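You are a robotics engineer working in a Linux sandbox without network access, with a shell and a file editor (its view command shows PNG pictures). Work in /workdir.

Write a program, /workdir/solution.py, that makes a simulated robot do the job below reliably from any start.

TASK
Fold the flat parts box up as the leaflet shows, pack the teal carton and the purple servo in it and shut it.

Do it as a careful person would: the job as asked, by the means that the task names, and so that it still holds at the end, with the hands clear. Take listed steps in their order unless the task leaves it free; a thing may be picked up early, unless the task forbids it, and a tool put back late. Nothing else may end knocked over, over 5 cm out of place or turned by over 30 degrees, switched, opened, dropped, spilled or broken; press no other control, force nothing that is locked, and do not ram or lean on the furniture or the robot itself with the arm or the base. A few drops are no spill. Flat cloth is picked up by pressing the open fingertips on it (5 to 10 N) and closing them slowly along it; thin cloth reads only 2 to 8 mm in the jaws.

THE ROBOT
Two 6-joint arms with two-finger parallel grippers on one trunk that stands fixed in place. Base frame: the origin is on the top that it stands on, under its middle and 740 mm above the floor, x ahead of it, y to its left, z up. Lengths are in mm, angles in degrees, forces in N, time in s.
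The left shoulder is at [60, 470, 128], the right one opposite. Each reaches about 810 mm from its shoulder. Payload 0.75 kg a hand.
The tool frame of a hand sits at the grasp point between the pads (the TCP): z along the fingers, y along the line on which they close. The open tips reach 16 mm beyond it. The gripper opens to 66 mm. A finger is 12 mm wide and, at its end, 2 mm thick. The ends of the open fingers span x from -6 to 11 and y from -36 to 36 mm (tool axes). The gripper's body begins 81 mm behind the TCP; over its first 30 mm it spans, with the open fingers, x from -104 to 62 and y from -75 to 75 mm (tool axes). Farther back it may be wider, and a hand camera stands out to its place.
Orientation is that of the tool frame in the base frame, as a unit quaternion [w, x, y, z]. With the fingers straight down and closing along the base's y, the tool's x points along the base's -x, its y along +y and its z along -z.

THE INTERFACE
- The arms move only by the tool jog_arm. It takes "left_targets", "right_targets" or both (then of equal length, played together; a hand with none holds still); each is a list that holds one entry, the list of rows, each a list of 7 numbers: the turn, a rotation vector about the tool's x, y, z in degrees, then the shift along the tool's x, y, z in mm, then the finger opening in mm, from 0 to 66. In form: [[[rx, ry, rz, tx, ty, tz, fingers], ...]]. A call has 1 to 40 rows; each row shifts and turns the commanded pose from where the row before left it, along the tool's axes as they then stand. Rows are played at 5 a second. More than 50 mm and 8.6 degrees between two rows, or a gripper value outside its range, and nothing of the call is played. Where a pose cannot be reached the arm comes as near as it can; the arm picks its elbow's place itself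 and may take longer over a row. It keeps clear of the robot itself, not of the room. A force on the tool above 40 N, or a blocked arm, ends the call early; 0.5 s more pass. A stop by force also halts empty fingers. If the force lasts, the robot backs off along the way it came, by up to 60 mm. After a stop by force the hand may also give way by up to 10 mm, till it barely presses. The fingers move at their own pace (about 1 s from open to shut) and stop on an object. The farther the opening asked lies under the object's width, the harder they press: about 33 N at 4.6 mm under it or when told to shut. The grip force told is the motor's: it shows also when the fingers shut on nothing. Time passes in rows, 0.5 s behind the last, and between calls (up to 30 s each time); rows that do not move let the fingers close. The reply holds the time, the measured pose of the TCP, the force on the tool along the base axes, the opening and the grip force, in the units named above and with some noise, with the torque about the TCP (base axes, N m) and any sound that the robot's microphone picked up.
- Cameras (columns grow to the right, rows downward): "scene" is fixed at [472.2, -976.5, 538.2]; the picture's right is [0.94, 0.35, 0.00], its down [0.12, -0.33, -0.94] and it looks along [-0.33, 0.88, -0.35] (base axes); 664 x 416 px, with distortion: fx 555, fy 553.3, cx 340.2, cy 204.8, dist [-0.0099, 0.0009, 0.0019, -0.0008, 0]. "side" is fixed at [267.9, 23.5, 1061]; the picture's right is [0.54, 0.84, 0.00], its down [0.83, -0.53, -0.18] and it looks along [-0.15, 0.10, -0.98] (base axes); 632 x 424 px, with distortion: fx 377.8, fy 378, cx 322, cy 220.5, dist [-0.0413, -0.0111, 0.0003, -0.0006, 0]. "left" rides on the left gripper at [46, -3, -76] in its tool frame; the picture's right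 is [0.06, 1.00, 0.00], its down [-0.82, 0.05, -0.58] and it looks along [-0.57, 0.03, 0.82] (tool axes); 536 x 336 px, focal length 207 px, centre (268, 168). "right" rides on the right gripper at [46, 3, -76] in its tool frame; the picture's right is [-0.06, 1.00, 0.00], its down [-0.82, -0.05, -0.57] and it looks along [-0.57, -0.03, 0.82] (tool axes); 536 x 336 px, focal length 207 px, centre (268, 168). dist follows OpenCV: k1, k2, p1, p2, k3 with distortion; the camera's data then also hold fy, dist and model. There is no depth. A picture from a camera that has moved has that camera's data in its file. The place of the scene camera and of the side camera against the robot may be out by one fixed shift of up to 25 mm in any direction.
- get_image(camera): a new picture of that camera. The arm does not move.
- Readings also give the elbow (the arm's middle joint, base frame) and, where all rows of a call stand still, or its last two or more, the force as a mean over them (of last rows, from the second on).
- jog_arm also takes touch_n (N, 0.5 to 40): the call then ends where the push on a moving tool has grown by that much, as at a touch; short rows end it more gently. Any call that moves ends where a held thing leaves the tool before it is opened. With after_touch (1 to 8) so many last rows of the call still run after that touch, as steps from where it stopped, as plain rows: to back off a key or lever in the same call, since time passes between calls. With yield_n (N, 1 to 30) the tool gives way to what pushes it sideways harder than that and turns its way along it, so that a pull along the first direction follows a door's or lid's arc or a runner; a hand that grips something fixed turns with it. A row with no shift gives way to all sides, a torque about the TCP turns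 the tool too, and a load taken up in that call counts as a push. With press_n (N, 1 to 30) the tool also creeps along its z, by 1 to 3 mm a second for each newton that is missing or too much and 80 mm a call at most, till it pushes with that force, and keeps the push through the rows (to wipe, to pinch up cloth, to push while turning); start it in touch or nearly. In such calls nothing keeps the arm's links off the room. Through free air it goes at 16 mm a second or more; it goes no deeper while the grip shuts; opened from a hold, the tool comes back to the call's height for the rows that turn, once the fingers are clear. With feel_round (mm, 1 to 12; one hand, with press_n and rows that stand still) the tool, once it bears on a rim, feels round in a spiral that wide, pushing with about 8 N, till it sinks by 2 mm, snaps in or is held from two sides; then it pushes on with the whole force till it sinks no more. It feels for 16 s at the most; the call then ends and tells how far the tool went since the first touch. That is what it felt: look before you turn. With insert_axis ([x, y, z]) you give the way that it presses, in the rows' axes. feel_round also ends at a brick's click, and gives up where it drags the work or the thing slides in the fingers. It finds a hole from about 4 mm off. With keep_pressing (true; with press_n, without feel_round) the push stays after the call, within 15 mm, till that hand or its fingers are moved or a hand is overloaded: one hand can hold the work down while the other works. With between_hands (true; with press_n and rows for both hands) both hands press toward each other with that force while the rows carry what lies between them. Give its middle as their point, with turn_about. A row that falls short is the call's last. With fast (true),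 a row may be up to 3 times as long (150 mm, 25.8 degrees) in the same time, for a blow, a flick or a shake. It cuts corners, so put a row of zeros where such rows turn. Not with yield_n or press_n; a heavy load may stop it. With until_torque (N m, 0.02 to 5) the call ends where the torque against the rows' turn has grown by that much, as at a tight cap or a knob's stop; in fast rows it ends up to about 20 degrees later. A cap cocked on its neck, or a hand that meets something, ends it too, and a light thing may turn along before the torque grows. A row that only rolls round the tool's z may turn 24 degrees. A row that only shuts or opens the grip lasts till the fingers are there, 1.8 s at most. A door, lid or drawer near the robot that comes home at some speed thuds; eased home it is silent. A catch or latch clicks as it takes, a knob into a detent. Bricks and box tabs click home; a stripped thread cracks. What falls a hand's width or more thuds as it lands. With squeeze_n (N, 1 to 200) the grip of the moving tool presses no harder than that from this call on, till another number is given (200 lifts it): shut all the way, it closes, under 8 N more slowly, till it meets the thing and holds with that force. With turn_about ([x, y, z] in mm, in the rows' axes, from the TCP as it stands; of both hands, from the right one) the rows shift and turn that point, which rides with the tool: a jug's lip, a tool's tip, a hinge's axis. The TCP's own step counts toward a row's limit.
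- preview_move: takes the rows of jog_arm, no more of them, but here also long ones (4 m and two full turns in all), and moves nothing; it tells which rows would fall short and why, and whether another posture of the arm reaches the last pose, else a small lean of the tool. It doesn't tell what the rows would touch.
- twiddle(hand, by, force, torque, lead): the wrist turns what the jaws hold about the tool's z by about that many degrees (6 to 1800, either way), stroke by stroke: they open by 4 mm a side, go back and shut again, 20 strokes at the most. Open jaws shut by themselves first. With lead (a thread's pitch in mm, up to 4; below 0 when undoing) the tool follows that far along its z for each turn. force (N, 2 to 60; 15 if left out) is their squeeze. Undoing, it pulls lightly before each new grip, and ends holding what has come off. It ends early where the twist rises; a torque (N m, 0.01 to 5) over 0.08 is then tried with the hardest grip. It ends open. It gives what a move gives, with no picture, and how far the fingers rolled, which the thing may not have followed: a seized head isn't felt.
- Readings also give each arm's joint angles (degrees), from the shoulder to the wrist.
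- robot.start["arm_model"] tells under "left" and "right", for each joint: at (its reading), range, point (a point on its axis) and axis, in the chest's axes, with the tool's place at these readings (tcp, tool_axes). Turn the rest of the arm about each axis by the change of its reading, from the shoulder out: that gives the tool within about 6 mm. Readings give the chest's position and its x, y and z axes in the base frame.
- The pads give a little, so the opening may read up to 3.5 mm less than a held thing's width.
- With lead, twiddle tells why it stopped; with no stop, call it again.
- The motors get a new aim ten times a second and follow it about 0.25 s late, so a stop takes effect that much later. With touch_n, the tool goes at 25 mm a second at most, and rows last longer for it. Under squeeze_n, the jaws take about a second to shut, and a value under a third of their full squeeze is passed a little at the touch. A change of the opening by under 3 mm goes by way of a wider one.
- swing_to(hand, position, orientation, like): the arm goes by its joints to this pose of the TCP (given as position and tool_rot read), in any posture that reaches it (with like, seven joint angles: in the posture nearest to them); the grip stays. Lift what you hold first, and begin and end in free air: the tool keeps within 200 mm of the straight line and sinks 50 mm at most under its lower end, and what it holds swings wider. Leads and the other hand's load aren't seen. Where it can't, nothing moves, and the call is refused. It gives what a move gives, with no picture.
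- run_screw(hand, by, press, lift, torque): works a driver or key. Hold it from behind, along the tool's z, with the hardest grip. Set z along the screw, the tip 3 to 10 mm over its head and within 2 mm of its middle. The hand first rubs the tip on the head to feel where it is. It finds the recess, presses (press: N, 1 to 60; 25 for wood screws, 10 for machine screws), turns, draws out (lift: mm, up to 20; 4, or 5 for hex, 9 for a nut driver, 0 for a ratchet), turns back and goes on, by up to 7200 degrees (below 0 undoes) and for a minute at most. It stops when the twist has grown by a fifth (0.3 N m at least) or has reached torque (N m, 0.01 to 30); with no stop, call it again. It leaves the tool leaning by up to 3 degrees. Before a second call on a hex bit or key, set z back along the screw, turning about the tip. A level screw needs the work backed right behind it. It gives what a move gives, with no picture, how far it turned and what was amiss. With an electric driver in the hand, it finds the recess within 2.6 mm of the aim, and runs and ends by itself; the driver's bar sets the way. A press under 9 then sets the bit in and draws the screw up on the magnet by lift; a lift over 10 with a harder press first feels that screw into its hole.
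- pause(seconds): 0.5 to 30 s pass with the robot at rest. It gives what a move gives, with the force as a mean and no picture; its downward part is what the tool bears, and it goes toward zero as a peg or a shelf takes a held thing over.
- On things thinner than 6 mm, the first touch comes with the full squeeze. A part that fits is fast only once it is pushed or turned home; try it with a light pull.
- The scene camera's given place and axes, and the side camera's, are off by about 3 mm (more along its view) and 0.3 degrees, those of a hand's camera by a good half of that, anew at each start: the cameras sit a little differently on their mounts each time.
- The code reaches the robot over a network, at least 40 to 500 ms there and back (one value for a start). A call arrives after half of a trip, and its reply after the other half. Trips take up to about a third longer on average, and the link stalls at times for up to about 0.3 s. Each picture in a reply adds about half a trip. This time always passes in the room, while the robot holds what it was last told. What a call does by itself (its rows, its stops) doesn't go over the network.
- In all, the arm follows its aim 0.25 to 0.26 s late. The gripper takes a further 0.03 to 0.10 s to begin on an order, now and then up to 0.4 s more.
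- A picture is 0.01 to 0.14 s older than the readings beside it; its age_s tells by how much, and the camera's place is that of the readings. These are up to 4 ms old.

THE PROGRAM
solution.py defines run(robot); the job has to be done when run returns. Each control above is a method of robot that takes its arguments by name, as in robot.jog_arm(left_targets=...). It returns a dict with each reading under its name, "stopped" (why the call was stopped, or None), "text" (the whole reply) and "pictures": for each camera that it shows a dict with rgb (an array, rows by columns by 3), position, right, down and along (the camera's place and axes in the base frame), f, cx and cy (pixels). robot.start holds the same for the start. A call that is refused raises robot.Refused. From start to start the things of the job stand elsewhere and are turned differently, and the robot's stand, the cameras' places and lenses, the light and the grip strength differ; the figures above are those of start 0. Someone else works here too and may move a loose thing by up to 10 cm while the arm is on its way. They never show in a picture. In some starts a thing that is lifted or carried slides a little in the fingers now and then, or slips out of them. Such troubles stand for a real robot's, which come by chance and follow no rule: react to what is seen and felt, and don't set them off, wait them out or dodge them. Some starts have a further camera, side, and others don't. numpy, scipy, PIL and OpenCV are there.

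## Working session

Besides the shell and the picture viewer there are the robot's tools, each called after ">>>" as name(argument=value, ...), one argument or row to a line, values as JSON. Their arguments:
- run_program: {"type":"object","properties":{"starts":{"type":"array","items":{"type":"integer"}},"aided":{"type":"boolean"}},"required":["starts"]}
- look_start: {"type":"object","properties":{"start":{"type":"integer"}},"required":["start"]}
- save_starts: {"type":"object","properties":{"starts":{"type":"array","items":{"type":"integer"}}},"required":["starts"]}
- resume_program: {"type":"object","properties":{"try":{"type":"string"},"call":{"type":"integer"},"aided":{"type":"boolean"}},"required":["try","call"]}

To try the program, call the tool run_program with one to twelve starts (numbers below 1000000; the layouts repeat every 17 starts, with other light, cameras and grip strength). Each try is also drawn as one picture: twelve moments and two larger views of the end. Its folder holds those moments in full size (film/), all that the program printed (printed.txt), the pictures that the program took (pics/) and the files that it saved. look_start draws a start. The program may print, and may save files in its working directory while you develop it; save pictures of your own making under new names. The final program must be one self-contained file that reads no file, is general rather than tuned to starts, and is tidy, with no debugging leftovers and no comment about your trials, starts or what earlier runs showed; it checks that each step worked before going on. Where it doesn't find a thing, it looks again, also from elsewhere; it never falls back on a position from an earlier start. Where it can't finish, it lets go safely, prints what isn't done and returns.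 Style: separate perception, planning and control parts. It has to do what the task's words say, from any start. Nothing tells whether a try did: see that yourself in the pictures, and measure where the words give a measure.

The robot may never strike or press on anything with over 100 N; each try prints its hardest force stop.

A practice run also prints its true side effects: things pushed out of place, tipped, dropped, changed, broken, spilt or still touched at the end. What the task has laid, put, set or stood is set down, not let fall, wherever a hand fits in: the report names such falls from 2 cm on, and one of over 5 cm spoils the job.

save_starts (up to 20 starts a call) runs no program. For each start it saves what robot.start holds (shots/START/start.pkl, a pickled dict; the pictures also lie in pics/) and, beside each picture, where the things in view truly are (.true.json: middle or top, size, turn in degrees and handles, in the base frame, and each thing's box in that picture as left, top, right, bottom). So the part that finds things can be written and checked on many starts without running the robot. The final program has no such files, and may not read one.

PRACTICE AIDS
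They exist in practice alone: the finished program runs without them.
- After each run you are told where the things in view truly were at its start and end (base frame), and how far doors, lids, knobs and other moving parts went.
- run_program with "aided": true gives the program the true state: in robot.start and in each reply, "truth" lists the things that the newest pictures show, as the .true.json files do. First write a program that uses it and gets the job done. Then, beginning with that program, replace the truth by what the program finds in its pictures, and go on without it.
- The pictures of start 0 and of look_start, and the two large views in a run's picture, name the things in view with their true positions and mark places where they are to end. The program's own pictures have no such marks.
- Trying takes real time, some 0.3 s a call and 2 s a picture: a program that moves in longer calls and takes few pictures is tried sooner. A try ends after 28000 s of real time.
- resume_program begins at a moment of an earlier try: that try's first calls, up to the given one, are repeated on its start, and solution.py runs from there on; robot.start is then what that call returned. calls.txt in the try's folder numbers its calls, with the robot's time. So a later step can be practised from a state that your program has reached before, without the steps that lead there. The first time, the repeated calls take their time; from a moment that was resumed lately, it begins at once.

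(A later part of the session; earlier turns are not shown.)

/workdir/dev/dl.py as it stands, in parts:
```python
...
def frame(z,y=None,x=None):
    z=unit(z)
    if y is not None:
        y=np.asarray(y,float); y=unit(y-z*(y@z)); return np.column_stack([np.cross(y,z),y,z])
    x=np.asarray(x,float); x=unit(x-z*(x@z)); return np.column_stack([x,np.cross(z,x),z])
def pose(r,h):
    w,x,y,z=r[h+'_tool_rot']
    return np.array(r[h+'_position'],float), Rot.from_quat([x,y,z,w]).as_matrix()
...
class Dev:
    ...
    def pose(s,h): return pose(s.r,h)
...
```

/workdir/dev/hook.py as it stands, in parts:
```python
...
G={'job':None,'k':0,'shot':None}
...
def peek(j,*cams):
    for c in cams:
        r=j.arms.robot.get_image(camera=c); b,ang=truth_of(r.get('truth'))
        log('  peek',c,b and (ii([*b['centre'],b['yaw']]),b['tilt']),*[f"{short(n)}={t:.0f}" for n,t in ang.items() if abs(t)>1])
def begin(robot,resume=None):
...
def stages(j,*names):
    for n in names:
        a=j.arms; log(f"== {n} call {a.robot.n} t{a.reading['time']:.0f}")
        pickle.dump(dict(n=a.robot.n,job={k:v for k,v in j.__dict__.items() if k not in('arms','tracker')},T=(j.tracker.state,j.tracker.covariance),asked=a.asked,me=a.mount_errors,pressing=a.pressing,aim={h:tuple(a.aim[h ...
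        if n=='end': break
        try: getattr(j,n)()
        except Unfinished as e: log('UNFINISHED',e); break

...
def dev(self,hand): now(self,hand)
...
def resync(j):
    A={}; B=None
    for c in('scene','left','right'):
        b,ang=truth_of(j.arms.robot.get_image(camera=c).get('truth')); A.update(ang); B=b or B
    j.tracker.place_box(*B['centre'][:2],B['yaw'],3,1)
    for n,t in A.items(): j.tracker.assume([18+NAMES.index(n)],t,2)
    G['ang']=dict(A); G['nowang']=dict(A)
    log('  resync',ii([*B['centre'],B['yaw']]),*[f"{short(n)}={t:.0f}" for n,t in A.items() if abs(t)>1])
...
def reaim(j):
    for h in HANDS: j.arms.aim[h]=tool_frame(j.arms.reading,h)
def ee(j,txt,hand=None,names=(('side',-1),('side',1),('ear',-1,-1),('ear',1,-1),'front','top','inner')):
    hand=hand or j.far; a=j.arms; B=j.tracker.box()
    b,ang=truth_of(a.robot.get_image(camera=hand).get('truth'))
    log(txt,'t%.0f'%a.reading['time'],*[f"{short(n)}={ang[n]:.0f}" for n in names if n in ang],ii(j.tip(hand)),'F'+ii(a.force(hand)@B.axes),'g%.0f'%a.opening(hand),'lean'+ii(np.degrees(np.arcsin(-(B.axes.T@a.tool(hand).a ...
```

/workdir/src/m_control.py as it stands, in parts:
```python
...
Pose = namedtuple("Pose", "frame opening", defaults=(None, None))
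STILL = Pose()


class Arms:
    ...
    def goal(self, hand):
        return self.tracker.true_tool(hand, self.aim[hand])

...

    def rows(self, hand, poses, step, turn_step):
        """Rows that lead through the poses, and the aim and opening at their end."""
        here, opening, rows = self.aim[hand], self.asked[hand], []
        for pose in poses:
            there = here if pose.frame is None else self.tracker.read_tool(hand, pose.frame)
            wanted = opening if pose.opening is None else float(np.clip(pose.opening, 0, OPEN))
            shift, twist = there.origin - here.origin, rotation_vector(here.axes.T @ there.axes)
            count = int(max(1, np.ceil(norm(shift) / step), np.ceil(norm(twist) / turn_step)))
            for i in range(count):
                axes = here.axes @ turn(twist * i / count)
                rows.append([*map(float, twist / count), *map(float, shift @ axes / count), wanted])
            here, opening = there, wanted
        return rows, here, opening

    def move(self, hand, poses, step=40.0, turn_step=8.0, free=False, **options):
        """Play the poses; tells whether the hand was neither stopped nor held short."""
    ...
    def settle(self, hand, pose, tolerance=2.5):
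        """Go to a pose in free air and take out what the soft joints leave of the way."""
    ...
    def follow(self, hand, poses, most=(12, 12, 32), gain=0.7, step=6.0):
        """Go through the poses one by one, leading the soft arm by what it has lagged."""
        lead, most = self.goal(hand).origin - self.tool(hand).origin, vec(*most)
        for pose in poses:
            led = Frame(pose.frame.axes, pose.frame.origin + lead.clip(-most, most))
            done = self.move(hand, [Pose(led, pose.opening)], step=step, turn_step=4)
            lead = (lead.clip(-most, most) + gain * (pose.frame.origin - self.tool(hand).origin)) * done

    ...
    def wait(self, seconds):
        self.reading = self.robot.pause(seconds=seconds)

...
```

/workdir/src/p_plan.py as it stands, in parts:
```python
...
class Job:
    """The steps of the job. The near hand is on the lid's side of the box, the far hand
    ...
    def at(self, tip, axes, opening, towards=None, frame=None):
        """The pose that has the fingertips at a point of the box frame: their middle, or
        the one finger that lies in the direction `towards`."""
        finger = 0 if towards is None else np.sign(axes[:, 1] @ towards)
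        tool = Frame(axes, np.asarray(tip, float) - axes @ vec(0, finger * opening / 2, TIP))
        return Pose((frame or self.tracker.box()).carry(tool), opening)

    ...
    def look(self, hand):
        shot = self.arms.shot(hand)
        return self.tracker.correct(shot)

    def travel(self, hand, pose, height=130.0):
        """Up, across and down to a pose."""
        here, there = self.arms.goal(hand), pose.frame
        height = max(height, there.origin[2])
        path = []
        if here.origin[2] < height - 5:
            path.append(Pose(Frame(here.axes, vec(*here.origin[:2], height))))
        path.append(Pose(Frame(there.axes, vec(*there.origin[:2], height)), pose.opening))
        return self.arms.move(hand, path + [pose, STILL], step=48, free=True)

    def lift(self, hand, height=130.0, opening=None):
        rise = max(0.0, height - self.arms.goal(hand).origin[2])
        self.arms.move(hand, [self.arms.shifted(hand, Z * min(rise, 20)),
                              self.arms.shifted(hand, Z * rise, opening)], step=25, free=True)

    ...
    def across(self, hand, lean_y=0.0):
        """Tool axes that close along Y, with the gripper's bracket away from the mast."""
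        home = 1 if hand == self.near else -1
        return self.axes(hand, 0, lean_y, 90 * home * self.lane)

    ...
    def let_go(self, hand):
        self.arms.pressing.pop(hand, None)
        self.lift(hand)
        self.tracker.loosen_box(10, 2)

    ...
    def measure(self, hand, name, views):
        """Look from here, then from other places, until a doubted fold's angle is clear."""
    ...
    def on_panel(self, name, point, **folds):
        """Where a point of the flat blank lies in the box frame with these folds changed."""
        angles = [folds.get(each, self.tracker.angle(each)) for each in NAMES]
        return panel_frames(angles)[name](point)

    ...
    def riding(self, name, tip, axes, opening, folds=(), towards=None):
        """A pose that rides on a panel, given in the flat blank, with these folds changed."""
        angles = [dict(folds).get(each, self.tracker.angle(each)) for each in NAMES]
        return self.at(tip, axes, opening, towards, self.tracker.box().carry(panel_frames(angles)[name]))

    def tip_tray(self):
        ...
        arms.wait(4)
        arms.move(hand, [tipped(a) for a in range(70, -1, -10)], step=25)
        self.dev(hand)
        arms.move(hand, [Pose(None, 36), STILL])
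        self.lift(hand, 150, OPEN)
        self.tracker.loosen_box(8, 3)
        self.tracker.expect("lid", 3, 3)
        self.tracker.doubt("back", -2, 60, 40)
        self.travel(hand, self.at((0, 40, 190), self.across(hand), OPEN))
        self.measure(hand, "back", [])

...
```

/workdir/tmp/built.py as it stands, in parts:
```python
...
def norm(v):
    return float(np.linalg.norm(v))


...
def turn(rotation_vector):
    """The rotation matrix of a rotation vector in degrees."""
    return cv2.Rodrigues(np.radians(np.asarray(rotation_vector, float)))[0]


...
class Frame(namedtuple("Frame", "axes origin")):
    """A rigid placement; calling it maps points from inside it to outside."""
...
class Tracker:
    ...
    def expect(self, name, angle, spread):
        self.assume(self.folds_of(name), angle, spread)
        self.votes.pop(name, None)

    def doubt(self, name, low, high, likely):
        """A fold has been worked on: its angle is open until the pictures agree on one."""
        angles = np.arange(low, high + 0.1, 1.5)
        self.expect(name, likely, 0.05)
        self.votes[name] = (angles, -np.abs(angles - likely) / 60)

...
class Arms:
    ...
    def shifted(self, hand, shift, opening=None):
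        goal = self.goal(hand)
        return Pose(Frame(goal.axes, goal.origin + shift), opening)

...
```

>>> resume_program(
  try="052_start12",
  call=250,
  aided=true,
)

```text
start 12: the program ran to its end; ended at 498 s after 42 calls; force stops 2, the hardest at 59 N; side effects: none; picture: runs/053_start12/film.png
truly, at the start (base frame, mm): flat parts box middle [150.0, -128.0, 2.0], turned 172.0 degrees; teal carton middle [18.0, 239.0, 8.0], turned 15.0 degrees; flat parts box inside top [150.0, -130.0, 3.0], turned 172.0 degrees; purple servo middle [119.0, 213.0, 10.0], turned -28.0 degrees; red t-shirt middle [337.0, 247.0, 40.0]; flat parts box left side middle [270.0, -146.0, 2.0], turned to 0.0 degrees (shut 90.0, open 0.0); box leaflet middle [475.0, -232.0, 133.0], turned -89.0 degrees; flat parts box left front ear middle [285.0, -40.0, 2.0], turned to -0.0 degrees (shut 90.0, open 0.0); white basket middle [325.0, 265.0, 30.0], turned -90.0 degrees; flat parts box left back ear middle [254.0, -253.0, 2.0], turned to 0.0 degrees (shut 90.0, open 0.0); flat parts box front wall middle [167.0, -19.0, 2.0], turned to -0.0 degrees (shut 90.0, open 0.0); flat parts box wall top middle [171.0, 13.0, 2.0], turned to -0.0 degrees (shut 90.0, open 0.0); flat parts box inner wall middle [176.0, 45.0, 2.0], turned to -0.0 degrees (shut 90.0, open 0.0); flat parts box back wall middle [134.0, -238.0, 2.0], turned to -0.0 degrees (shut 90.0, open 0.0); flat parts box left lid wing middle [226.0, -362.0, 2.0], turned to 0.0 degrees (shut 90.0, open 0.0); flat parts box right side middle [31.0, -111.0, 2.0], turned to -0.0 degrees (shut 90.0, open 0.0)
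truly, at the end (base frame, mm): flat parts box middle [160.0, -24.0, 2.0], turned -178.0 degrees; teal carton middle [18.0, 239.0, 8.0], turned 15.0 degrees; flat parts box inside top [160.0, -25.0, 3.0], turned -178.0 degrees; purple servo middle [119.0, 213.0, 10.0], turned -28.0 degrees; flat parts box wall top middle [156.0, 55.0, 60.0], turned to 80.2 degrees (shut 90.0, open 0.0); flat parts box inner wall middle [157.0, 51.0, 32.0], turned to 99.0 degrees (shut 90.0, open 0.0); flat parts box front wall middle [156.0, 58.0, 31.0], turned to 89.6 degrees (shut 90.0, open 0.0); flat parts box left front ear middle [219.0, 57.0, 31.0], turned to 89.6 degrees (shut 90.0, open 0.0); flat parts box right front ear middle [94.0, 52.0, 31.0], turned to 89.6 degrees (shut 90.0, open 0.0); flat parts box left side middle [251.0, -20.0, 31.0], turned to 89.6 degrees (shut 90.0, open 0.0); red t-shirt middle [337.0, 247.0, 40.0]; flat parts box right side middle [68.0, -28.0, 31.0], turned to 89.9 degrees (shut 90.0, open 0.0); white basket middle [325.0, 265.0, 30.0], turned -90.0 degrees; flat parts box left back ear middle [226.0, -102.0, 31.0], turned to 84.3 degrees (shut 90.0, open 0.0); flat parts box right back ear middle [101.0, -106.0, 31.0], turned to 87.1 degrees (shut 90.0, open 0.0); flat parts box back wall middle [164.0, -131.0, 15.0], turned to 27.3 degrees (shut 90.0, open 0.0)
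truly, parts that move: flat parts box left side turns from 90 (shut) to 0 (open) degrees: 0 at the start, 0 to 91.9 on the way, 89.6 at the end; flat parts box left front ear turns from 90 (shut) to 0 (open) degrees: -0 at the start, -0 to 105.6 on the way, 89.6 at the end; flat parts box left back ear turns from 90 (shut) to 0 (open) degrees: 0 at the start, 0 to 88.6 on the way, 84.3 at the end; flat parts box front wall turns from 90 (shut) to 0 (open) degrees: -0 at the start, -0 to 91 on the way, 89.6 at the end; flat parts box wall top turns from 90 (shut) to 0 (open) degrees: -0 at the start, -0.1 to 96.3 on the way, 80.2 at the end; flat parts box inner wall turns from 90 (shut) to 0 (open) degrees: -0 at the start, -0 to 109.6 on the way, 99 at the end; flat parts box back wall turns from 90 (shut) to 0 (open) degrees: -0 at the start, -1.2 to 74.1 on the way, 27.3 at the end; flat parts box left lid wing turns from 90 (shut) to 0 (open) degrees: 0 at the start, 0 to 0.1 on the way, 0.1 at the end
```

```bash
cd /workdir; W=190 dev/L
```

```text
/workdir/runs/053_start12
 resync (163 -124 2 -179) top=76 e++=87 e-+=83 inner=103 front=90 e--=90 e+-=90 s+=90 s-=91
== seat_tabs call 254 t439
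 SOUND heard: click, click ['stopped', 'text', 'time', 'heard', 'truth', 'pictures']
#258 seat_tabs1137 F (-1 -75 65) lag(-2 2 4) F(-3 10 10) g66 heard: click, click
> t448 front=90 top=80 inner=99 back=0 lid=-0 w+=0 (-1 -75 65) F(-3 10 10) g66 lean(0 -9) T(163 -124 1 -179 0)
> t451 front=90 top=80 inner=99 back=0 lid=-0 w+=0 (-1 -74 65) F(-2 5 17) g66 lean(0 -10) T(163 -124 1 -179 0)
> t453 front=90 top=81 inner=98 back=0 lid=-0 w+=0 (3 -84 86) F(-1 3 -7) g66 lean(-0 -7) T(163 -124 2 -179 0)
== tip_tray call 263 t453
 L2r 32/69 (160 -124 -180) T(161 -127 -179) top=81/76 inner=98/103
> t466 front=90 top=81 inner=99 back=-1 (1 -76 27) F(-1 -0 7) g9 lean(-1 -1) T(161 -123 2 -179 0)
> t469 front=90 top=81 inner=99 back=-1 (-1 -77 27) F(3 18 3) g9 lean(-1 -1) T(163 -23 3 -179 1)
> t472 front=90 top=82 inner=98 back=16 (3 -44 89) F(-3 -13 1) g8 lean(-1 27) T(162 -39 41 -178 23)
> t474 front=90 top=82 inner=98 back=45 (3 21 145) F(-4 -9 2) g8 lean(-2 57) T(169 -77 72 -180 51)
> t477 front=90 top=82 inner=98 back=74 lid=-0 (0 86 165) F(1 -1 8) g9 lean(-1 82) T(168 -112 80 -179 74)
> t486 front=90 top=80 inner=100 back=28 (4 -76 27) F(3 16 7) g8 lean(-1 -1) T(160 -25 4 -177 2)
#286 travel725 N (2 -80 157) lag(0 0 0) F(1 6 -0) g66 q(78 53 14 0 119 74) right hand out of reach, approached as far as the arm can: row 2 (row 2: the arm is stretched; short by 27.0 m
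 L3r 45/89 (161 -29 181) T(160 -24 -178) top=80/76 inner=99/103 back=27/25[2] lid~3
== raise_back_wall call 287 t491
#288 travel725 N (1 -83 165) lag(0 0 0) F(1 3 1) g66 q(78 53 13 0 120 74) right hand out of reach, approached as far as the arm can: row 1 (row 1: the arm is stretched; short by 29.0 m
 !289 stopped in row 7 (left hand): the force on the tool passed i
#289 travel725 F (-54 -209 163) lag(0 0 0) F(-5 5 1) g66 q(59 -8 109 6 77 0) stopped in row 7 (left hand): the force on the tool passed its limit a left hand out of reach, approached as far 
 L4l 51/114 (159 -26 181) T(160 -24 -178) top=80/76 inner=99/103
 !291 stopped in row 3 (left hand): the force on the tool passed i
#291 hold746 F (-69 -197 160) lag(0 0 0) F(-5 4 -0) g40 q(58 -7 108 7 75 0) stopped in row 3 (left hand): the force on the tool passed its limit a
UNFINISHED dev: too many failed moves
 peek scene ('(160 -24 2 -178)', 0) top=80 inner=99 front=90 e--=90 e+-=90 s-=90 s+=90 e-+=84 e++=87 back=27
292 497.5 s get_image
```

```bash
cd /workdir; python3 - <<'E'
p='/workdir/src/p_plan.py'; s=open(p).read()
s=s.replace('''        if here.origin[2] < height - 5:
            path.append(Pose(Frame(here.axes, vec(*here.origin[:2], height))))
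        path.append(Pose(Frame(there.axes, vec(*there.origin[:2], height)), pose.opening))
''','''        if here.origin[2] < height - 5:
            path.append(Pose(self.arms.raised(hand, here, height)))
        path.append(Pose(self.arms.raised(hand, there, height), pose.opening))
''')
s=s.replace('''        rise = max(0.0, height - self.arms.goal(hand).origin[2])
''','''        here = self.arms.goal(hand)
        rise = max(0.0, self.arms.raised(hand, here, height).origin[2] - here.origin[2])
''')
s=s.replace("self.at((0, 40, 190), self.across(hand), OPEN))","self.at((0, 60, 190), self.across(hand), OPEN))")
s+='''
    def twist_wing(self, s):
        hand, arms, name = self.near, self.arms, ("wing", s)

        def grip(y, opening, angle=0.0, lag=0.0):
            axes = turn(-s * lag * Y) @ np.column_stack([-s * X, -s * Z, -Y])
            return self.riding(name, (s * 129, y, 1.5), axes, opening, {name: angle})

        self.travel(hand, grip(335, OPEN), height=280)
        self.look(hand)
        arms.settle(hand, grip(300, 50), tolerance=4)
        arms.follow(hand, [grip(249, 50)], step=15)
        arms.move(hand, [Pose(None, 0), STILL])
        self.dev(hand)
        for angles in (range(15, 61, 15), range(75, 121, 15), (135, 150)):
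            arms.move(hand, [grip(249, 0, a, a / 7) for a in angles], step=12)
            self.dev(hand)
        arms.wait(8)
        arms.move(hand, [grip(249, 0, a, 0) for a in (135, 120, 105, 92)] + [Pose(None, 26), STILL, grip(330, 26, 92)], step=15)
        self.tracker.doubt(name, 0, 110, 85)
        arms.move(hand, [grip(345, OPEN, 92)])
        self.measure(hand, name, [])
        self.dev(hand)

    def fold_wings(self):
        for s in (-1, 1):
            self.twist_wing(s)
'''
open(p,'w').write(s)
p='/workdir/src/m_control.py'; s=open(p).read()
s=s.replace('''    def rows(self''','''    def raised(self, hand, frame, height):
        """The frame at this height, or as high as the arm reaches there."""
        wrist = frame(vec(0, 0, -WRIST)) - self.shoulder[hand]
        spare = np.sqrt(max(0.0, REACH ** 2 - wrist[:2] @ wrist[:2])) - wrist[2]
        return Frame(frame.axes, frame.origin + Z * min(height - frame.origin[2], max(spare, 0.0)))

    def rows(self''')
s=s.replace("STILL = Pose()\n","STILL = Pose()\nWRIST, REACH = 200.0, 588.0  # from the wrist to the TCP, and at most to the shoulder\n")
open(p,'w').write(s)
E
cat > solution.py <<'E'
exec(open('/workdir/dev/hook.py').read())
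def run(robot):
    G['cheat']=1; G['maxfails']=2; G['quiet']=1
    j=begin(robot,('053_start12','raise_back_wall')); resync(j); reaim(j); a=j.arms; F=j.far; N=j.near
    Job.dev=lambda s,h:ee(s,'>',h,('back','lid','flap',('wing',-1),('wing',1)))
    j.travel(N,j.at((0,60,190),j.across(N),OPEN))
    stages(j,'raise_back_wall','fold_wings','end'); peek(j,'scene')
E
```

```text
(no output)
```

>>> resume_program(
  try="053_start12",
  call=287,
  aided=true,
)

```text
start 12: the program ran to its end; ended at 600 s after 57 calls; force stops 0; side effects: post box is still touched; picture: runs/054_start12/film.png
truly, at the start (base frame, mm): flat parts box middle [150.0, -128.0, 2.0], turned 172.0 degrees; teal carton middle [18.0, 239.0, 8.0], turned 15.0 degrees; flat parts box inside top [150.0, -130.0, 3.0], turned 172.0 degrees; purple servo middle [119.0, 213.0, 10.0], turned -28.0 degrees; red t-shirt middle [337.0, 247.0, 40.0]; flat parts box left side middle [270.0, -146.0, 2.0], turned to 0.0 degrees (shut 90.0, open 0.0); box leaflet middle [475.0, -232.0, 133.0], turned -89.0 degrees; flat parts box left front ear middle [285.0, -40.0, 2.0], turned to -0.0 degrees (shut 90.0, open 0.0); white basket middle [325.0, 265.0, 30.0], turned -90.0 degrees; flat parts box left back ear middle [254.0, -253.0, 2.0], turned to 0.0 degrees (shut 90.0, open 0.0); flat parts box front wall middle [167.0, -19.0, 2.0], turned to -0.0 degrees (shut 90.0, open 0.0); flat parts box wall top middle [171.0, 13.0, 2.0], turned to -0.0 degrees (shut 90.0, open 0.0); flat parts box inner wall middle [176.0, 45.0, 2.0], turned to -0.0 degrees (shut 90.0, open 0.0); flat parts box back wall middle [134.0, -238.0, 2.0], turned to -0.0 degrees (shut 90.0, open 0.0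); flat parts box left lid wing middle [226.0, -362.0, 2.0], turned to 0.0 degrees (shut 90.0, open 0.0); flat parts box right side middle [31.0, -111.0, 2.0], turned to -0.0 degrees (shut 90.0, open 0.0)
truly, at the end (base frame, mm): flat parts box middle [159.0, -34.0, 1.0], turned -177.0 degrees; teal carton middle [18.0, 239.0, 8.0], turned 15.0 degrees; flat parts box inside top [159.0, -36.0, 3.0], turned -177.0 degrees; purple servo middle [119.0, 213.0, 10.0], turned -28.0 degrees; flat parts box inner wall middle [154.0, 40.0, 32.0], turned to 98.9 degrees (shut 90.0, open 0.0); flat parts box front wall middle [154.0, 48.0, 31.0], turned to 89.6 degrees (shut 90.0, open 0.0); flat parts box wall top middle [154.0, 44.0, 60.0], turned to 80.3 degrees (shut 90.0, open 0.0); flat parts box left side middle [251.0, -29.0, 31.0], turned to 89.4 degrees (shut 90.0, open 0.0); flat parts box right side middle [68.0, -40.0, 31.0], turned to 89.8 degrees (shut 90.0, open 0.0); flat parts box left back ear middle [226.0, -111.0, 31.0], turned to 84.3 degrees (shut 90.0, open 0.0); flat parts box right back ear middle [102.0, -117.0, 31.0], turned to 88.0 degrees (shut 90.0, open 0.0); flat parts box lid flap middle [174.0, -286.0, 157.0], turned to -6.7 degrees (shut 90.0, open 0.0); flat parts box back wall middle [166.0, -142.0, 13.0], turned to 22.8 degrees (shut 90.0, open 0.0); flat parts box right lid wing middle [82.0, -209.0, 99.0], turned to 88.3 degrees (shut 90.0, open 0.0); flat parts box lid middle [170.0, -219.0, 82.0], turned to 26.6 degrees (shut 90.0, open 0.0); flat parts box left lid wing middle [258.0, -199.0, 99.0], turned to 86.3 degrees (shut 90.0, open 0.0)
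truly, parts that move: flat parts box left side turns from 90 (shut) to 0 (open) degrees: 0 at the start, 0 to 91.3 on the way, 89.4 at the end; flat parts box left front ear turns from 90 (shut) to 0 (open) degrees: -0 at the start, -0 to 89.6 on the way, 89.6 at the end; flat parts box left back ear turns from 90 (shut) to 0 (open) degrees: 0 at the start, 0 to 88.6 on the way, 84.3 at the end; flat parts box front wall turns from 90 (shut) to 0 (open) degrees: -0 at the start, -0 to 90.4 on the way, 89.6 at the end; flat parts box wall top turns from 90 (shut) to 0 (open) degrees: -0 at the start, -0 to 82.3 on the way, 80.3 at the end; flat parts box inner wall turns from 90 (shut) to 0 (open) degrees: -0 at the start, -0 to 103.5 on the way, 98.9 at the end; flat parts box back wall turns from 90 (shut) to 0 (open) degrees: -0 at the start, -1.1 to 74.2 on the way, 22.8 at the end; flat parts box left lid wing turns from 90 (shut) to 0 (open) degrees: 0 at the start, -0.3 to 145.3 on the way, 86.3 at the end
```

```bash
cd /workdir; W=230 dev/L
```

```text
/workdir/runs/054_start12
 resync (160 -24 2 -178) top=80 inner=99 front=90 s-=90 s+=90 e++=87 e-+=84 back=27 lid=-1
== raise_back_wall call 292 t496
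 L1l 36/69 (161 -24 -178) T(160 -24 -178) e--~89 e+-~88
 holds left 22 (0 2 26)
> t515 back=23 lid=1 flap=38 w-=1 (-37 289 107) F(1 -3 2) g2 lean(-0 26) T(160 -27 2 -178 0)
#303 raise_back_wall1216 N (-43 36 223) lag(0 0 0) F(4 17 -5) g2 q(73 34 41 -8 125 65) right hand out of reach, approached as far as the arm can: row 23 (row 23: joint 5 at its end (1 is at the sho
> t521 back=66 lid=49 flap=-6 w-=1 w+=0 (-43 36 223) F(4 17 -5) g2 lean(-0 -18) T(160 -27 1 -178 0)
#305 raise_back_wall1218 N (-43 36 223) lag(0 0 0) F(3 10 -1) g2 q(73 34 41 -9 126 65) right hand out of reach, approached as far as the arm can: row 1 (row 1: joint 5 at its end (1 is at the shoul
> t522 back=66 lid=49 flap=-6 w-=1 w+=0 (-43 36 223) F(3 10 -1) g2 lean(0 -19) T(160 -27 1 -178 0)
 L3r 41/93 (162 -26 -179) T(160 -27 -178) back=29/45 lid=26/6[3] flap=4/-0
 CHEAT lid 6 26.0
> t527 back=29 lid=26 flap=4 w-=1 w+=0 (-34 147 267) F(0 -1 -6) g66 lean(-1 8) T(160 -27 2 -178 0)
== fold_wings call 309 t527
> t536 back=29 lid=27 flap=4 w-=-0 (-128 194 119) F(1 2 3) g2 lean(-1 35) T(160 -27 1 -178 0)
> t540 back=22 lid=34 flap=4 w-=64 (-106 167 134) F(-6 -1 -1) g2 lean(-2 34) T(161 -28 1 -177 0)
> t543 back=26 lid=31 flap=-19 w-=130 (-65 168 135) F(-5 -0 1) g2 lean(-1 34) T(162 -29 1 -176 0)
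> t546 back=28 lid=24 flap=-23 w-=145 (-58 184 128) F(-8 3 4) g6 lean(0 34) T(162 -28 1 -176 0)
 L5r 89/209 (161 -25 -179) T(161 -29 -177) flap=-6/-0 w-=86/75[3]
 CHEAT w- 75 86.4
> t562 back=29 lid=24 flap=-6 w-=86 (-83 215 224) F(-1 -2 -6) g66 lean(-2 34) T(161 -29 1 -177 0)
 L6r 19/40 (162 -28 -178) T(161 -29 -177) flap=-6/-0
> t573 back=29 lid=26 flap=-6 w+=-0 (128 195 116) F(-0 -5 1) g2 lean(-1 35) T(161 -30 2 -177 0)
> t576 back=26 lid=24 flap=-6 w-=86 w+=60 (107 168 137) F(-2 -0 -5) g3 lean(0 35) T(161 -30 2 -177 0)
> t580 back=31 lid=21 flap=-18 w+=129 (66 166 139) F(-2 -4 3) g3 lean(-0 35) T(157 -33 1 -180 0)
> t582 back=28 lid=24 flap=-30 w+=148 (57 178 129) F(-1 -6 3) g4 lean(-2 34) T(157 -33 1 -180 0)
 L7r 69/201 (161 -31 -178) T(159 -34 -177) back=23/28 flap=-7/-0 w+=88/92[1]
> t598 back=23 lid=27 flap=-7 w-=86 w+=88 (84 208 210) F(1 -1 -6) g66 lean(1 32) T(159 -34 1 -177 0)
== end call 343 t598
 peek scene ('(159 -34 1 -177)', 0) inner=99 front=90 top=80 s-=89 s+=90 e-+=84 e++=88 flap=-7 back=23 w+=88 lid=27 w-=86
344 599.8 s get_image
```

```bash
cd /workdir; cat >> src/p_plan.py <<'E'

    def straddle(self, name, folds, behind, ahead, gap=0.0):
        """Fingertips on the outer faces on both sides of a crease, this far from it."""
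        hinge, angle = PANELS[name].hinge, folds[name]
        rear = vec(0, hinge - behind, -gap)
        front = vec(0, hinge + ahead * cos(angle) + (1.5 + gap) * sin(angle), 1.5 + ahead * sin(angle) - (1.5 + gap) * cos(angle))
        _, along, up = front - rear
        axes = self.across(self.near, 90 + np.degrees(np.arctan2(along, up)))
        return self.riding(PANELS[name].parent, (front + rear) / 2, axes, norm(front - rear), folds)

    def bend_flap(self):
        hand, arms = self.near, self.arms
        back, lid = self.tracker.angle("back"), self.tracker.angle("lid")

        def grip(y, opening, flap=0.0, sink=0.0, slack=0.0):
            folds = {"back": back - sink, "lid": lid - sink, "flap": flap}
            return self.riding("flap", (0, y, 1.5), self.across(hand, 90 - slack), opening, folds)

        slack = max(0.0, 65 - back - lid)
        self.travel(hand, grip(375, OPEN, slack=slack), height=250)
        self.look(hand)
        back, lid = self.tracker.angle("back"), self.tracker.angle("lid")
        arms.settle(hand, grip(355, OPEN, slack=slack), tolerance=5)
        arms.move(hand, [grip(314, OPEN, slack=slack), Pose(None, 0), STILL], step=15)
        self.dev(hand)
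        sink = (back + lid - 30) / 2
        arms.move(hand, [grip(314, 0, a, sink * a / 110) for a in range(20, 111, 15)] + [STILL] * 15, step=12)
        self.dev(hand)
        arms.move(hand, [grip(314, 0, a, sink * (a - 55) / 55) for a in (95, 80, 65, 55)]
                  + [Pose(None, 40), STILL, grip(365, 40, 55)], step=15)
        self.tracker.doubt("flap", 0, 110, 58)
        for name in ("back", "lid"):
            self.tracker.expect(name, self.tracker.angle(name) - 3, 4)
        self.travel(hand, self.at((0, 230, 240), self.across(hand, 10), OPEN), height=240)
        self.measure(hand, "flap", [])
        self.dev(hand)

    def pinch_flap(self):
        hand, arms = self.near, self.arms
        back, lid, flap = (self.tracker.angle(name) for name in ("back", "lid", "flap"))
        upright = {"back": 58, "lid": 47}

        def behind_apex(share, gap, up=0.0):
            folds = {"back": back + share * (58 - back), "lid": lid + share * (47 - lid)}
            apex = self.on_panel("lid", (0, FLAP_Y - 4 - 8 * share, 0), **folds)
            axes = self.across(hand, 25 + 20 * share)
            return self.at(apex + (0, gap, up - 8 * (1 - share)), axes, OPEN, Y)

        self.travel(hand, behind_apex(0, 30, 60), height=230)
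        self.look(hand)
        back, lid = self.tracker.angle("back"), self.tracker.angle("lid")
        arms.settle(hand, behind_apex(0, 14), tolerance=4)
        arms.follow(hand, [behind_apex(share, 0) for share in (0.15, 0.55, 1)], step=15)
        self.dev(hand)
        for angles in (range(int(flap), 91, 10), (100, 112, 124), (138, 152)):
            arms.move(hand, [self.straddle("flap", {**upright, "flap": a}, np.interp(a, (50, 90), (15, 27)), np.interp(a, (60, 90), (34, 30)))
                             for a in angles], step=6, turn_step=4)
            self.dev(hand)
        arms.move(hand, [self.straddle("flap", {**upright, "flap": 168}, 29, 30)._replace(opening=0)])
        self.dev(hand)
        arms.wait(8)
        self.dev(hand)
        away = self.riding("lid", (0, FLAP_Y + 25, 18), self.across(hand, 100), OPEN, upright)
        arms.move(hand, [self.straddle("flap", {**upright, "flap": a}, 24, 30, 3) for a in (140, 115)]
                  + [Pose(None, OPEN), STILL, away], step=10)
        self.travel(hand, self.at((0, 200, 260), self.across(hand, 10), OPEN), height=260)
        self.tracker.expect("back", 30, 5)
        self.tracker.expect("lid", 28, 5)
        self.tracker.doubt("flap", 0, 120, 98)
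        self.measure(hand, "flap", [])
        self.dev(hand)

    def shut_lid(self):
        hand, arms = self.near, self.arms
        self.let_go(self.far)
        stop = self.at((0, -92, 42), self.across(self.far, -35), 0)
        self.travel(self.far, self.at((0, -110, 100), self.across(self.far, -35), OPEN))
        self.look(self.far)
        arms.settle(self.far, stop)

        def on_lid(y, back, lid, lean):
            return self.at(self.on_panel("lid", (0, LID_Y + y, -2), back=back, lid=lid), self.across(hand, lean), 0)

        back, lid = self.tracker.angle("back"), self.tracker.angle("lid")
        _, y, z = self.on_panel("lid", (0, FLAP_Y, 0))
        self.travel(hand, self.at((0, y + 25, z + 30), self.across(hand, 25), 0), height=250)
        arms.move(hand, [self.at((0, y + 15, z - 30), self.across(hand, 30), 0), on_lid(110, 42, 36, 38), on_lid(70, 50, 40, 46),
                         on_lid(30, 55, 38, 52), on_lid(8, 62, 34, 54)], step=12)
        self.dev(hand)
        arms.follow(hand, [on_lid(4, 78, 34, 54), on_lid(2, 93, 36, 54)])
        self.dev(hand)
        for lid, ahead in ((46, 30), (58, 45), (68, 48), (76, 48), (84, 48), (96, 48)):
            arms.follow(hand, [self.straddle("lid", {"back": 93, "lid": lid}, 10, ahead)])
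            self.dev(hand)
        arms.wait(3)
        arms.move(hand, [Pose(None, OPEN), arms.shifted(hand, self.tracker.box().axes @ vec(0, 6, 40))], step=8)
        self.dev(hand)
        self.lift(hand, 200)
        self.dev(hand)
E
cat > solution.py <<'E'
exec(open('/workdir/dev/hook.py').read())
def run(robot):
    G['cheat']=1; G['maxfails']=2; G['quiet']=1
    j=begin(robot,('054_start12','end')); resync(j); a=j.arms; F=j.far; N=j.near
    Job.dev=lambda s,h:ee(s,'>',h,('back','lid','flap',('wing',-1),('wing',1)))
    stages(j,'bend_flap','pinch_flap','shut_lid','end'); peek(j,'scene')
E
```

```text
(no output)
```

>>> resume_program(
  try="054_start12",
  call=343,
  aided=true,
)

```text
start 12: the program ran to its end; ended at 680 s after 47 calls; force stops 3, the hardest at 49 N; side effects: post box roll is still touched; post box lid is still touched; picture: runs/055_start12/film.png
truly, at the start (base frame, mm): flat parts box middle [150.0, -128.0, 2.0], turned 172.0 degrees; teal carton middle [18.0, 239.0, 8.0], turned 15.0 degrees; flat parts box inside top [150.0, -130.0, 3.0], turned 172.0 degrees; purple servo middle [119.0, 213.0, 10.0], turned -28.0 degrees; red t-shirt middle [337.0, 247.0, 40.0]; flat parts box left side middle [270.0, -146.0, 2.0], turned to 0.0 degrees (shut 90.0, open 0.0); box leaflet middle [475.0, -232.0, 133.0], turned -89.0 degrees; flat parts box left front ear middle [285.0, -40.0, 2.0], turned to -0.0 degrees (shut 90.0, open 0.0); white basket middle [325.0, 265.0, 30.0], turned -90.0 degrees; flat parts box left back ear middle [254.0, -253.0, 2.0], turned to 0.0 degrees (shut 90.0, open 0.0); flat parts box front wall middle [167.0, -19.0, 2.0], turned to -0.0 degrees (shut 90.0, open 0.0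); flat parts box wall top middle [171.0, 13.0, 2.0], turned to -0.0 degrees (shut 90.0, open 0.0); flat parts box inner wall middle [176.0, 45.0, 2.0], turned to -0.0 degrees (shut 90.0, open 0.0); flat parts box back wall middle [134.0, -238.0, 2.0], turned to -0.0 degrees (shut 90.0, open 0.0); flat parts box left lid wing middle [226.0, -362.0, 2.0], turned to 0.0 degrees (shut 90.0, open 0.0); flat parts box right side middle [31.0, -111.0, 2.0], turned to -0.0 degrees (shut 90.0, open 0.0)
truly, at the end (base frame, mm): flat parts box middle [162.0, -25.0, 2.0], turned -176.0 degrees; teal carton middle [18.0, 239.0, 8.0], turned 15.0 degrees; flat parts box inside top [162.0, -27.0, 3.0], turned -176.0 degrees; purple servo middle [119.0, 213.0, 10.0], turned -28.0 degrees; flat parts box wall top middle [156.0, 52.0, 60.0], turned to 80.6 degrees (shut 90.0, open 0.0); flat parts box lid middle [170.0, -135.0, 100.0], turned to 81.9 degrees (shut 90.0, open 0.0); flat parts box front wall middle [156.0, 56.0, 31.0], turned to 90.4 degrees (shut 90.0, open 0.0); flat parts box inner wall middle [156.0, 49.0, 32.0], turned to 98.6 degrees (shut 90.0, open 0.0); flat parts box back wall middle [170.0, -133.0, 14.0], turned to 26.1 degrees (shut 90.0, open 0.0); flat parts box left lid wing middle [257.0, -106.0, 96.0], turned to 85.8 degrees (shut 90.0, open 0.0); flat parts box left back ear middle [230.0, -99.0, 31.0], turned to 89.3 degrees (shut 90.0, open 0.0); flat parts box right back ear middle [106.0, -108.0, 31.0], turned to 89.9 degrees (shut 90.0, open 0.0); flat parts box right lid wing middle [81.0, -119.0, 96.0], turned to 87.7 degrees (shut 90.0, open 0.0); flat parts box lid flap middle [167.0, -87.0, 178.0], turned to 58.8 degrees (shut 90.0,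 open 0.0); flat parts box right side middle [71.0, -32.0, 31.0], turned to 89.8 degrees (shut 90.0, open 0.0); flat parts box left side middle [254.0, -18.0, 31.0], turned to 89.3 degrees (shut 90.0, open 0.0)
truly, parts that move: flat parts box left side turns from 90 (shut) to 0 (open) degrees: 0 at the start, 0 to 89.6 on the way, 89.3 at the end; flat parts box left front ear turns from 90 (shut) to 0 (open) degrees: -0 at the start, -0 to 89.6 on the way, 89.6 at the end; flat parts box left back ear turns from 90 (shut) to 0 (open) degrees: 0 at the start, 0 to 89.3 on the way, 89.3 at the end; flat parts box front wall turns from 90 (shut) to 0 (open) degrees: -0 at the start, -0 to 90.5 on the way, 90.4 at the end; flat parts box wall top turns from 90 (shut) to 0 (open) degrees: -0 at the start, -0 to 80.6 on the way, 80.6 at the end; flat parts box inner wall turns from 90 (shut) to 0 (open) degrees: -0 at the start, -0 to 98.9 on the way, 98.6 at the end; flat parts box back wall turns from 90 (shut) to 0 (open) degrees: -0 at the start, -0 to 66.2 on the way, 26.1 at the end; flat parts box left lid wing turns from 90 (shut) to 0 (open) degrees: 0 at the start, -0.1 to 145.7 on the way, 85.8 at the end
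```

```bash
cd /workdir; W=230 dev/L
```

```text
/workdir/runs/055_start12
 resync (159 -34 1 -176) inner=99 front=90 top=80 s-=89 s+=90 e-+=84 e++=88 back=23 w+=88 lid=27 w-=86
== bend_flap call 347 t600
 L1r 70/144 (158 -31 -176) T(159 -34 -176) e--=90/89 e+-~88
> t610 back=26 lid=24 flap=15 w+=88 (1 245 158) F(-1 0 2) g2 lean(-0 24) T(159 -34 1 -176 0)
> t617 back=1 lid=32 flap=107 w-=86 w+=88 (-3 257 104) F(-2 8 1) g2 lean(-0 -50) T(159 -34 2 -177 0)
 L2r 46/127 (158 -32 -177) T(159 -34 -177) back=11/16 flap=60/42[4]
> t624 back=11 lid=26 flap=60 w-=86 w+=88 (3 223 237) F(-3 -5 6) g66 lean(-1 10) T(159 -34 1 -177 0)
== pinch_flap call 358 t624
> t635 back=48 lid=58 flap=60 w-=86 w+=88 (1 54 208) F(4 7 -1) g66 lean(-1 44) T(159 -34 2 -177 0)
> t637 back=26 lid=78 flap=68 w-=86 w+=88 (-1 65 182) F(2 7 -1) g42 lean(-0 27) T(159 -34 1 -177 0)
> t640 back=24 lid=82 flap=68 w-=86 w+=88 (-1 69 174) F(1 8 -2) g29 lean(0 8) T(159 -34 1 -177 0)
> t642 back=22 lid=80 flap=85 w-=86 w+=88 (-0 74 170) F(1 10 -3) g17 lean(0 -11) T(159 -34 1 -177 0)
> t644 back=18 lid=80 flap=87 w-=86 w+=88 (0 79 169) F(1 11 -3) g0 lean(-0 -15) T(159 -34 1 -177 0)
> t653 back=18 lid=80 flap=87 w-=86 w+=88 (-0 78 169) F(1 6 -1) g0 lean(-0 -15) T(159 -34 1 -177 0)
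 L4r 34/119 (159 -33 -177) T(159 -34 -177) back=10/30 lid=39/28 flap=60/80[1]
 CHEAT flap 80 59.8
> t660 back=10 lid=39 flap=60 w-=86 w+=88 (4 196 256) F(-3 -6 6) g66 lean(-1 9) T(159 -34 1 -177 0)
== shut_lid call 379 t660
 !385 stopped in row 1 (left hand): the force on the tool passed i
#385 settle627 F (4 -73 59) lag(0 0 0) F(2 -3 1) g0 q(70 2 131 58 14 22) stopped in row 1 (left hand): the force on the tool passed its limit a
 !387 stopped in row 26 (right hand): the force on the tool passed
#387 shut_lid1338 N (-3 113 76) lag(0 0 0) F(2 3 -3) g0 q(49 -10 147 85 35 -28) stopped in row 26 (right hand): the force on the tool passed its limit
> t678 back=25 lid=82 flap=59 w-=86 w+=88 (-3 113 76) F(2 3 -3) g0 lean(0 54) T(160 -27 2 -177 0)
 !389 stopped in row 4 (right hand): the force on the tool passed 
#389 shut_lid1341 N (-7 108 77) lag(0 0 0) F(-4 -4 -1) g0 q(50 -10 146 88 34 -31) stopped in row 4 (right hand): the force on the tool passed its limit 
UNFINISHED dev: too many failed moves
 peek scene ('(162 -25 2 -176)', 0) top=81 lid=82 front=90 inner=99 back=26 w-=86 e-+=89 e++=90 w+=88 flap=59 s+=90 s-=89
390 679.7 s get_image
```

```bash
cd /workdir; python3 - <<'E'
p='/workdir/src/p_plan.py'; s=open(p).read()
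s=s.replace('upright = {"back": 58, "lid": 47}','upright = {"back": 21, "lid": 82}')
s=s.replace('folds = {"back": back + share * (58 - back), "lid": lid + share * (47 - lid)}','folds = {"back": back + share * (40 - back), "lid": lid + share * (62 - lid)}')
s=s.replace('''        for angles in (range(int(flap), 91, 10), (100, 112, 124), (138, 152)):
            arms.move(hand, [self.straddle("flap", {**upright, "flap": a}, np.interp(a, (50, 90), (15, 27)), np.interp(a, (60, 90), (34, 30)))
                             for a in angles], step=6, turn_step=4)
            self.dev(hand)
''','''        for a in (flap, 75, 90, 105, 122, 140):
            arms.follow(hand, [self.straddle("flap", {**upright, "flap": a}, np.interp(a, (50, 90), (15, 27)), np.interp(a, (60, 90), (34, 30)))],
                        most=(8, 8, 14))
            self.dev(hand)
''')
s=s.replace('''        self.tracker.expect("back", 30, 5)
        self.tracker.expect("lid", 28, 5)''','''        self.tracker.expect("back", 14, 5)
        self.tracker.expect("lid", 40, 5)''')
s=s.replace('''    def shut_lid(self):''','''    def push_back_wall(self):
        """Reach in from beside the lid and push the back wall up against the sides."""
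        hand, arms, s = self.near, self.arms, -self.lane

        def finger(x, y, z, opening=0):
            return self.at((s * x, y, z), self.axes(hand, s * 45), opening)

        def behind(angle):
            return finger(76, WALL_Y + 48 * cos(angle) + 7 * sin(angle), max(3.0, 48 * sin(angle) - 7 * cos(angle) - 9))

        self.travel(hand, finger(125, 150, 90, OPEN), height=250)
        self.look(hand)
        arms.settle(hand, finger(104, 150, 9))
        arms.follow(hand, [finger(76, 150, 4), finger(76, 134, 4)])
        self.dev(hand)
        arms.follow(hand, [behind(a) for a in (30, 50, 70)])
        self.dev(hand)
        arms.follow(hand, [behind(a) for a in (85, 94)])
        self.dev(hand)
        arms.wait(20)
        arms.move(hand, [behind(70), behind(45), finger(112, 125, 25), finger(125, 130, 90, OPEN)], step=12)
        self.tracker.expect("back", 44, 5)
        self.tracker.expect("lid", 36, 5)
        self.look(hand)
        self.dev(hand)
        self.lift(hand, 250)

    def shut_lid(self):''')
a=s.index("        stop = self.at((0, -92, 42)"); b=s.index("        for lid, ahead in ((46, 30)")
s=s[:a]+'''        def stop(y, z, opening=0):
            return self.at((0, y, z), self.across(self.far, -35), opening)

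        self.travel(self.far, stop(-120, 100, OPEN))
        self.look(self.far)
        arms.settle(self.far, stop(-115, 75))
        arms.follow(self.far, [stop(-104, 45), stop(-86, 42)])

        def at_hinge(back, gap=0.0, up=0.0):
            return self.at(self.on_panel("back", (0, LID_Y - 5, -2), back=back) + (0, gap, up), self.across(hand, 52), 0)

        back = self.tracker.angle("back")
        self.travel(hand, at_hinge(back, 60, 150)._replace(opening=OPEN), height=250)
        self.look(hand)
        back = self.tracker.angle("back")
        arms.move(hand, [at_hinge(back, 30, 60), at_hinge(back, 14, 4)], step=15)
        self.dev(hand)
        arms.follow(hand, [at_hinge(back + 5), at_hinge(70), at_hinge(93)])
        self.dev(hand)
'''+s[b:]
open(p,'w').write(s)
E
sed -i "s/'pinch_flap','shut_lid'/'pinch_flap','push_back_wall','shut_lid'/" solution.py
```

```text
(no output)
```

>>> resume_program(
  try="054_start12",
  call=343,
  aided=true,
)

```text
start 12: the program ran to its end; ended at 742 s after 81 calls; force stops 2, the hardest at 47 N; side effects: post box front is still touched; post box back is still touched; post box flap is still touched; picture: runs/056_start12/film.png
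truly, at the start (base frame, mm): flat parts box middle [150.0, -128.0, 2.0], turned 172.0 degrees; teal carton middle [18.0, 239.0, 8.0], turned 15.0 degrees; flat parts box inside top [150.0, -130.0, 3.0], turned 172.0 degrees; purple servo middle [119.0, 213.0, 10.0], turned -28.0 degrees; red t-shirt middle [337.0, 247.0, 40.0]; flat parts box left side middle [270.0, -146.0, 2.0], turned to 0.0 degrees (shut 90.0, open 0.0); box leaflet middle [475.0, -232.0, 133.0], turned -89.0 degrees; flat parts box left front ear middle [285.0, -40.0, 2.0], turned to -0.0 degrees (shut 90.0, open 0.0); white basket middle [325.0, 265.0, 30.0], turned -90.0 degrees; flat parts box left back ear middle [254.0, -253.0, 2.0], turned to 0.0 degrees (shut 90.0, open 0.0); flat parts box front wall middle [167.0, -19.0, 2.0], turned to -0.0 degrees (shut 90.0, open 0.0); flat parts box wall top middle [171.0, 13.0, 2.0], turned to -0.0 degrees (shut 90.0, open 0.0); flat parts box inner wall middle [176.0, 45.0, 2.0], turned to -0.0 degrees (shut 90.0, open 0.0); flat parts box back wall middle [134.0, -238.0, 2.0], turned to -0.0 degrees (shut 90.0, open 0.0); flat parts box left lid wing middle [226.0, -362.0, 2.0], turned to 0.0 degrees (shut 90.0, open 0.0); flat parts box right side middle [31.0, -111.0, 2.0], turned to -0.0 degrees (shut 90.0, open 0.0)
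truly, at the end (base frame, mm): flat parts box middle [173.0, -11.0, 12.0], turned 179.0 degrees; teal carton middle [18.0, 239.0, 8.0], turned 15.0 degrees; flat parts box inside top [173.0, -13.0, 14.0], turned 179.0 degrees; purple servo middle [119.0, 213.0, 10.0], turned -28.0 degrees; flat parts box front wall middle [174.0, 74.0, 30.0], turned to 89.6 degrees (shut 90.0, open 0.0); flat parts box inner wall middle [174.0, 67.0, 33.0], turned to 98.7 degrees (shut 90.0, open 0.0); flat parts box wall top middle [174.0, 74.0, 60.0], turned to 80.5 degrees (shut 90.0, open 0.0); flat parts box back wall middle [172.0, -88.0, 52.0], turned to 89.5 degrees (shut 90.0, open 0.0); flat parts box right back ear middle [109.0, -84.0, 52.0], turned to 89.6 degrees (shut 90.0, open 0.0); flat parts box left back ear middle [235.0, -86.0, 52.0], turned to 89.6 degrees (shut 90.0, open 0.0); flat parts box lid middle [173.0, -24.0, 128.0], turned to 44.7 degrees (shut 90.0, open 0.0); flat parts box left side middle [265.0, -9.0, 41.0], turned to 88.7 degrees (shut 90.0, open 0.0); flat parts box lid flap middle [174.0, 60.0, 170.0], turned to 51.3 degrees (shut 90.0, open 0.0); flat parts box right side middle [81.0, -6.0, 41.0], turned to 89.4 degrees (shut 90.0, open 0.0); flat parts box left lid wing middle [261.0, -9.0, 113.0], turned to 86.6 degrees (shut 90.0, open 0.0); flat parts box right lid wing middle [85.0, -7.0, 113.0], turned to 87.6 degrees (shut 90.0, open 0.0)
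truly, parts that move: flat parts box left side turns from 90 (shut) to 0 (open) degrees: 0 at the start, 0 to 89.4 on the way, 88.7 at the end; flat parts box left front ear turns from 90 (shut) to 0 (open) degrees: -0 at the start, -0 to 89.6 on the way, 89.6 at the end; flat parts box left back ear turns from 90 (shut) to 0 (open) degrees: 0 at the start, 0 to 96.7 on the way, 89.6 at the end; flat parts box front wall turns from 90 (shut) to 0 (open) degrees: -0 at the start, -0 to 90.4 on the way, 89.6 at the end; flat parts box wall top turns from 90 (shut) to 0 (open) degrees: -0 at the start, -0 to 80.5 on the way, 80.5 at the end; flat parts box inner wall turns from 90 (shut) to 0 (open) degrees: -0 at the start, -0 to 98.9 on the way, 98.7 at the end; flat parts box back wall turns from 90 (shut) to 0 (open) degrees: -0 at the start, -0 to 90.6 on the way, 89.5 at the end; flat parts box left lid wing turns from 90 (shut) to 0 (open) degrees: 0 at the start, 0 to 86.6 on the way, 86.6 at the end
```

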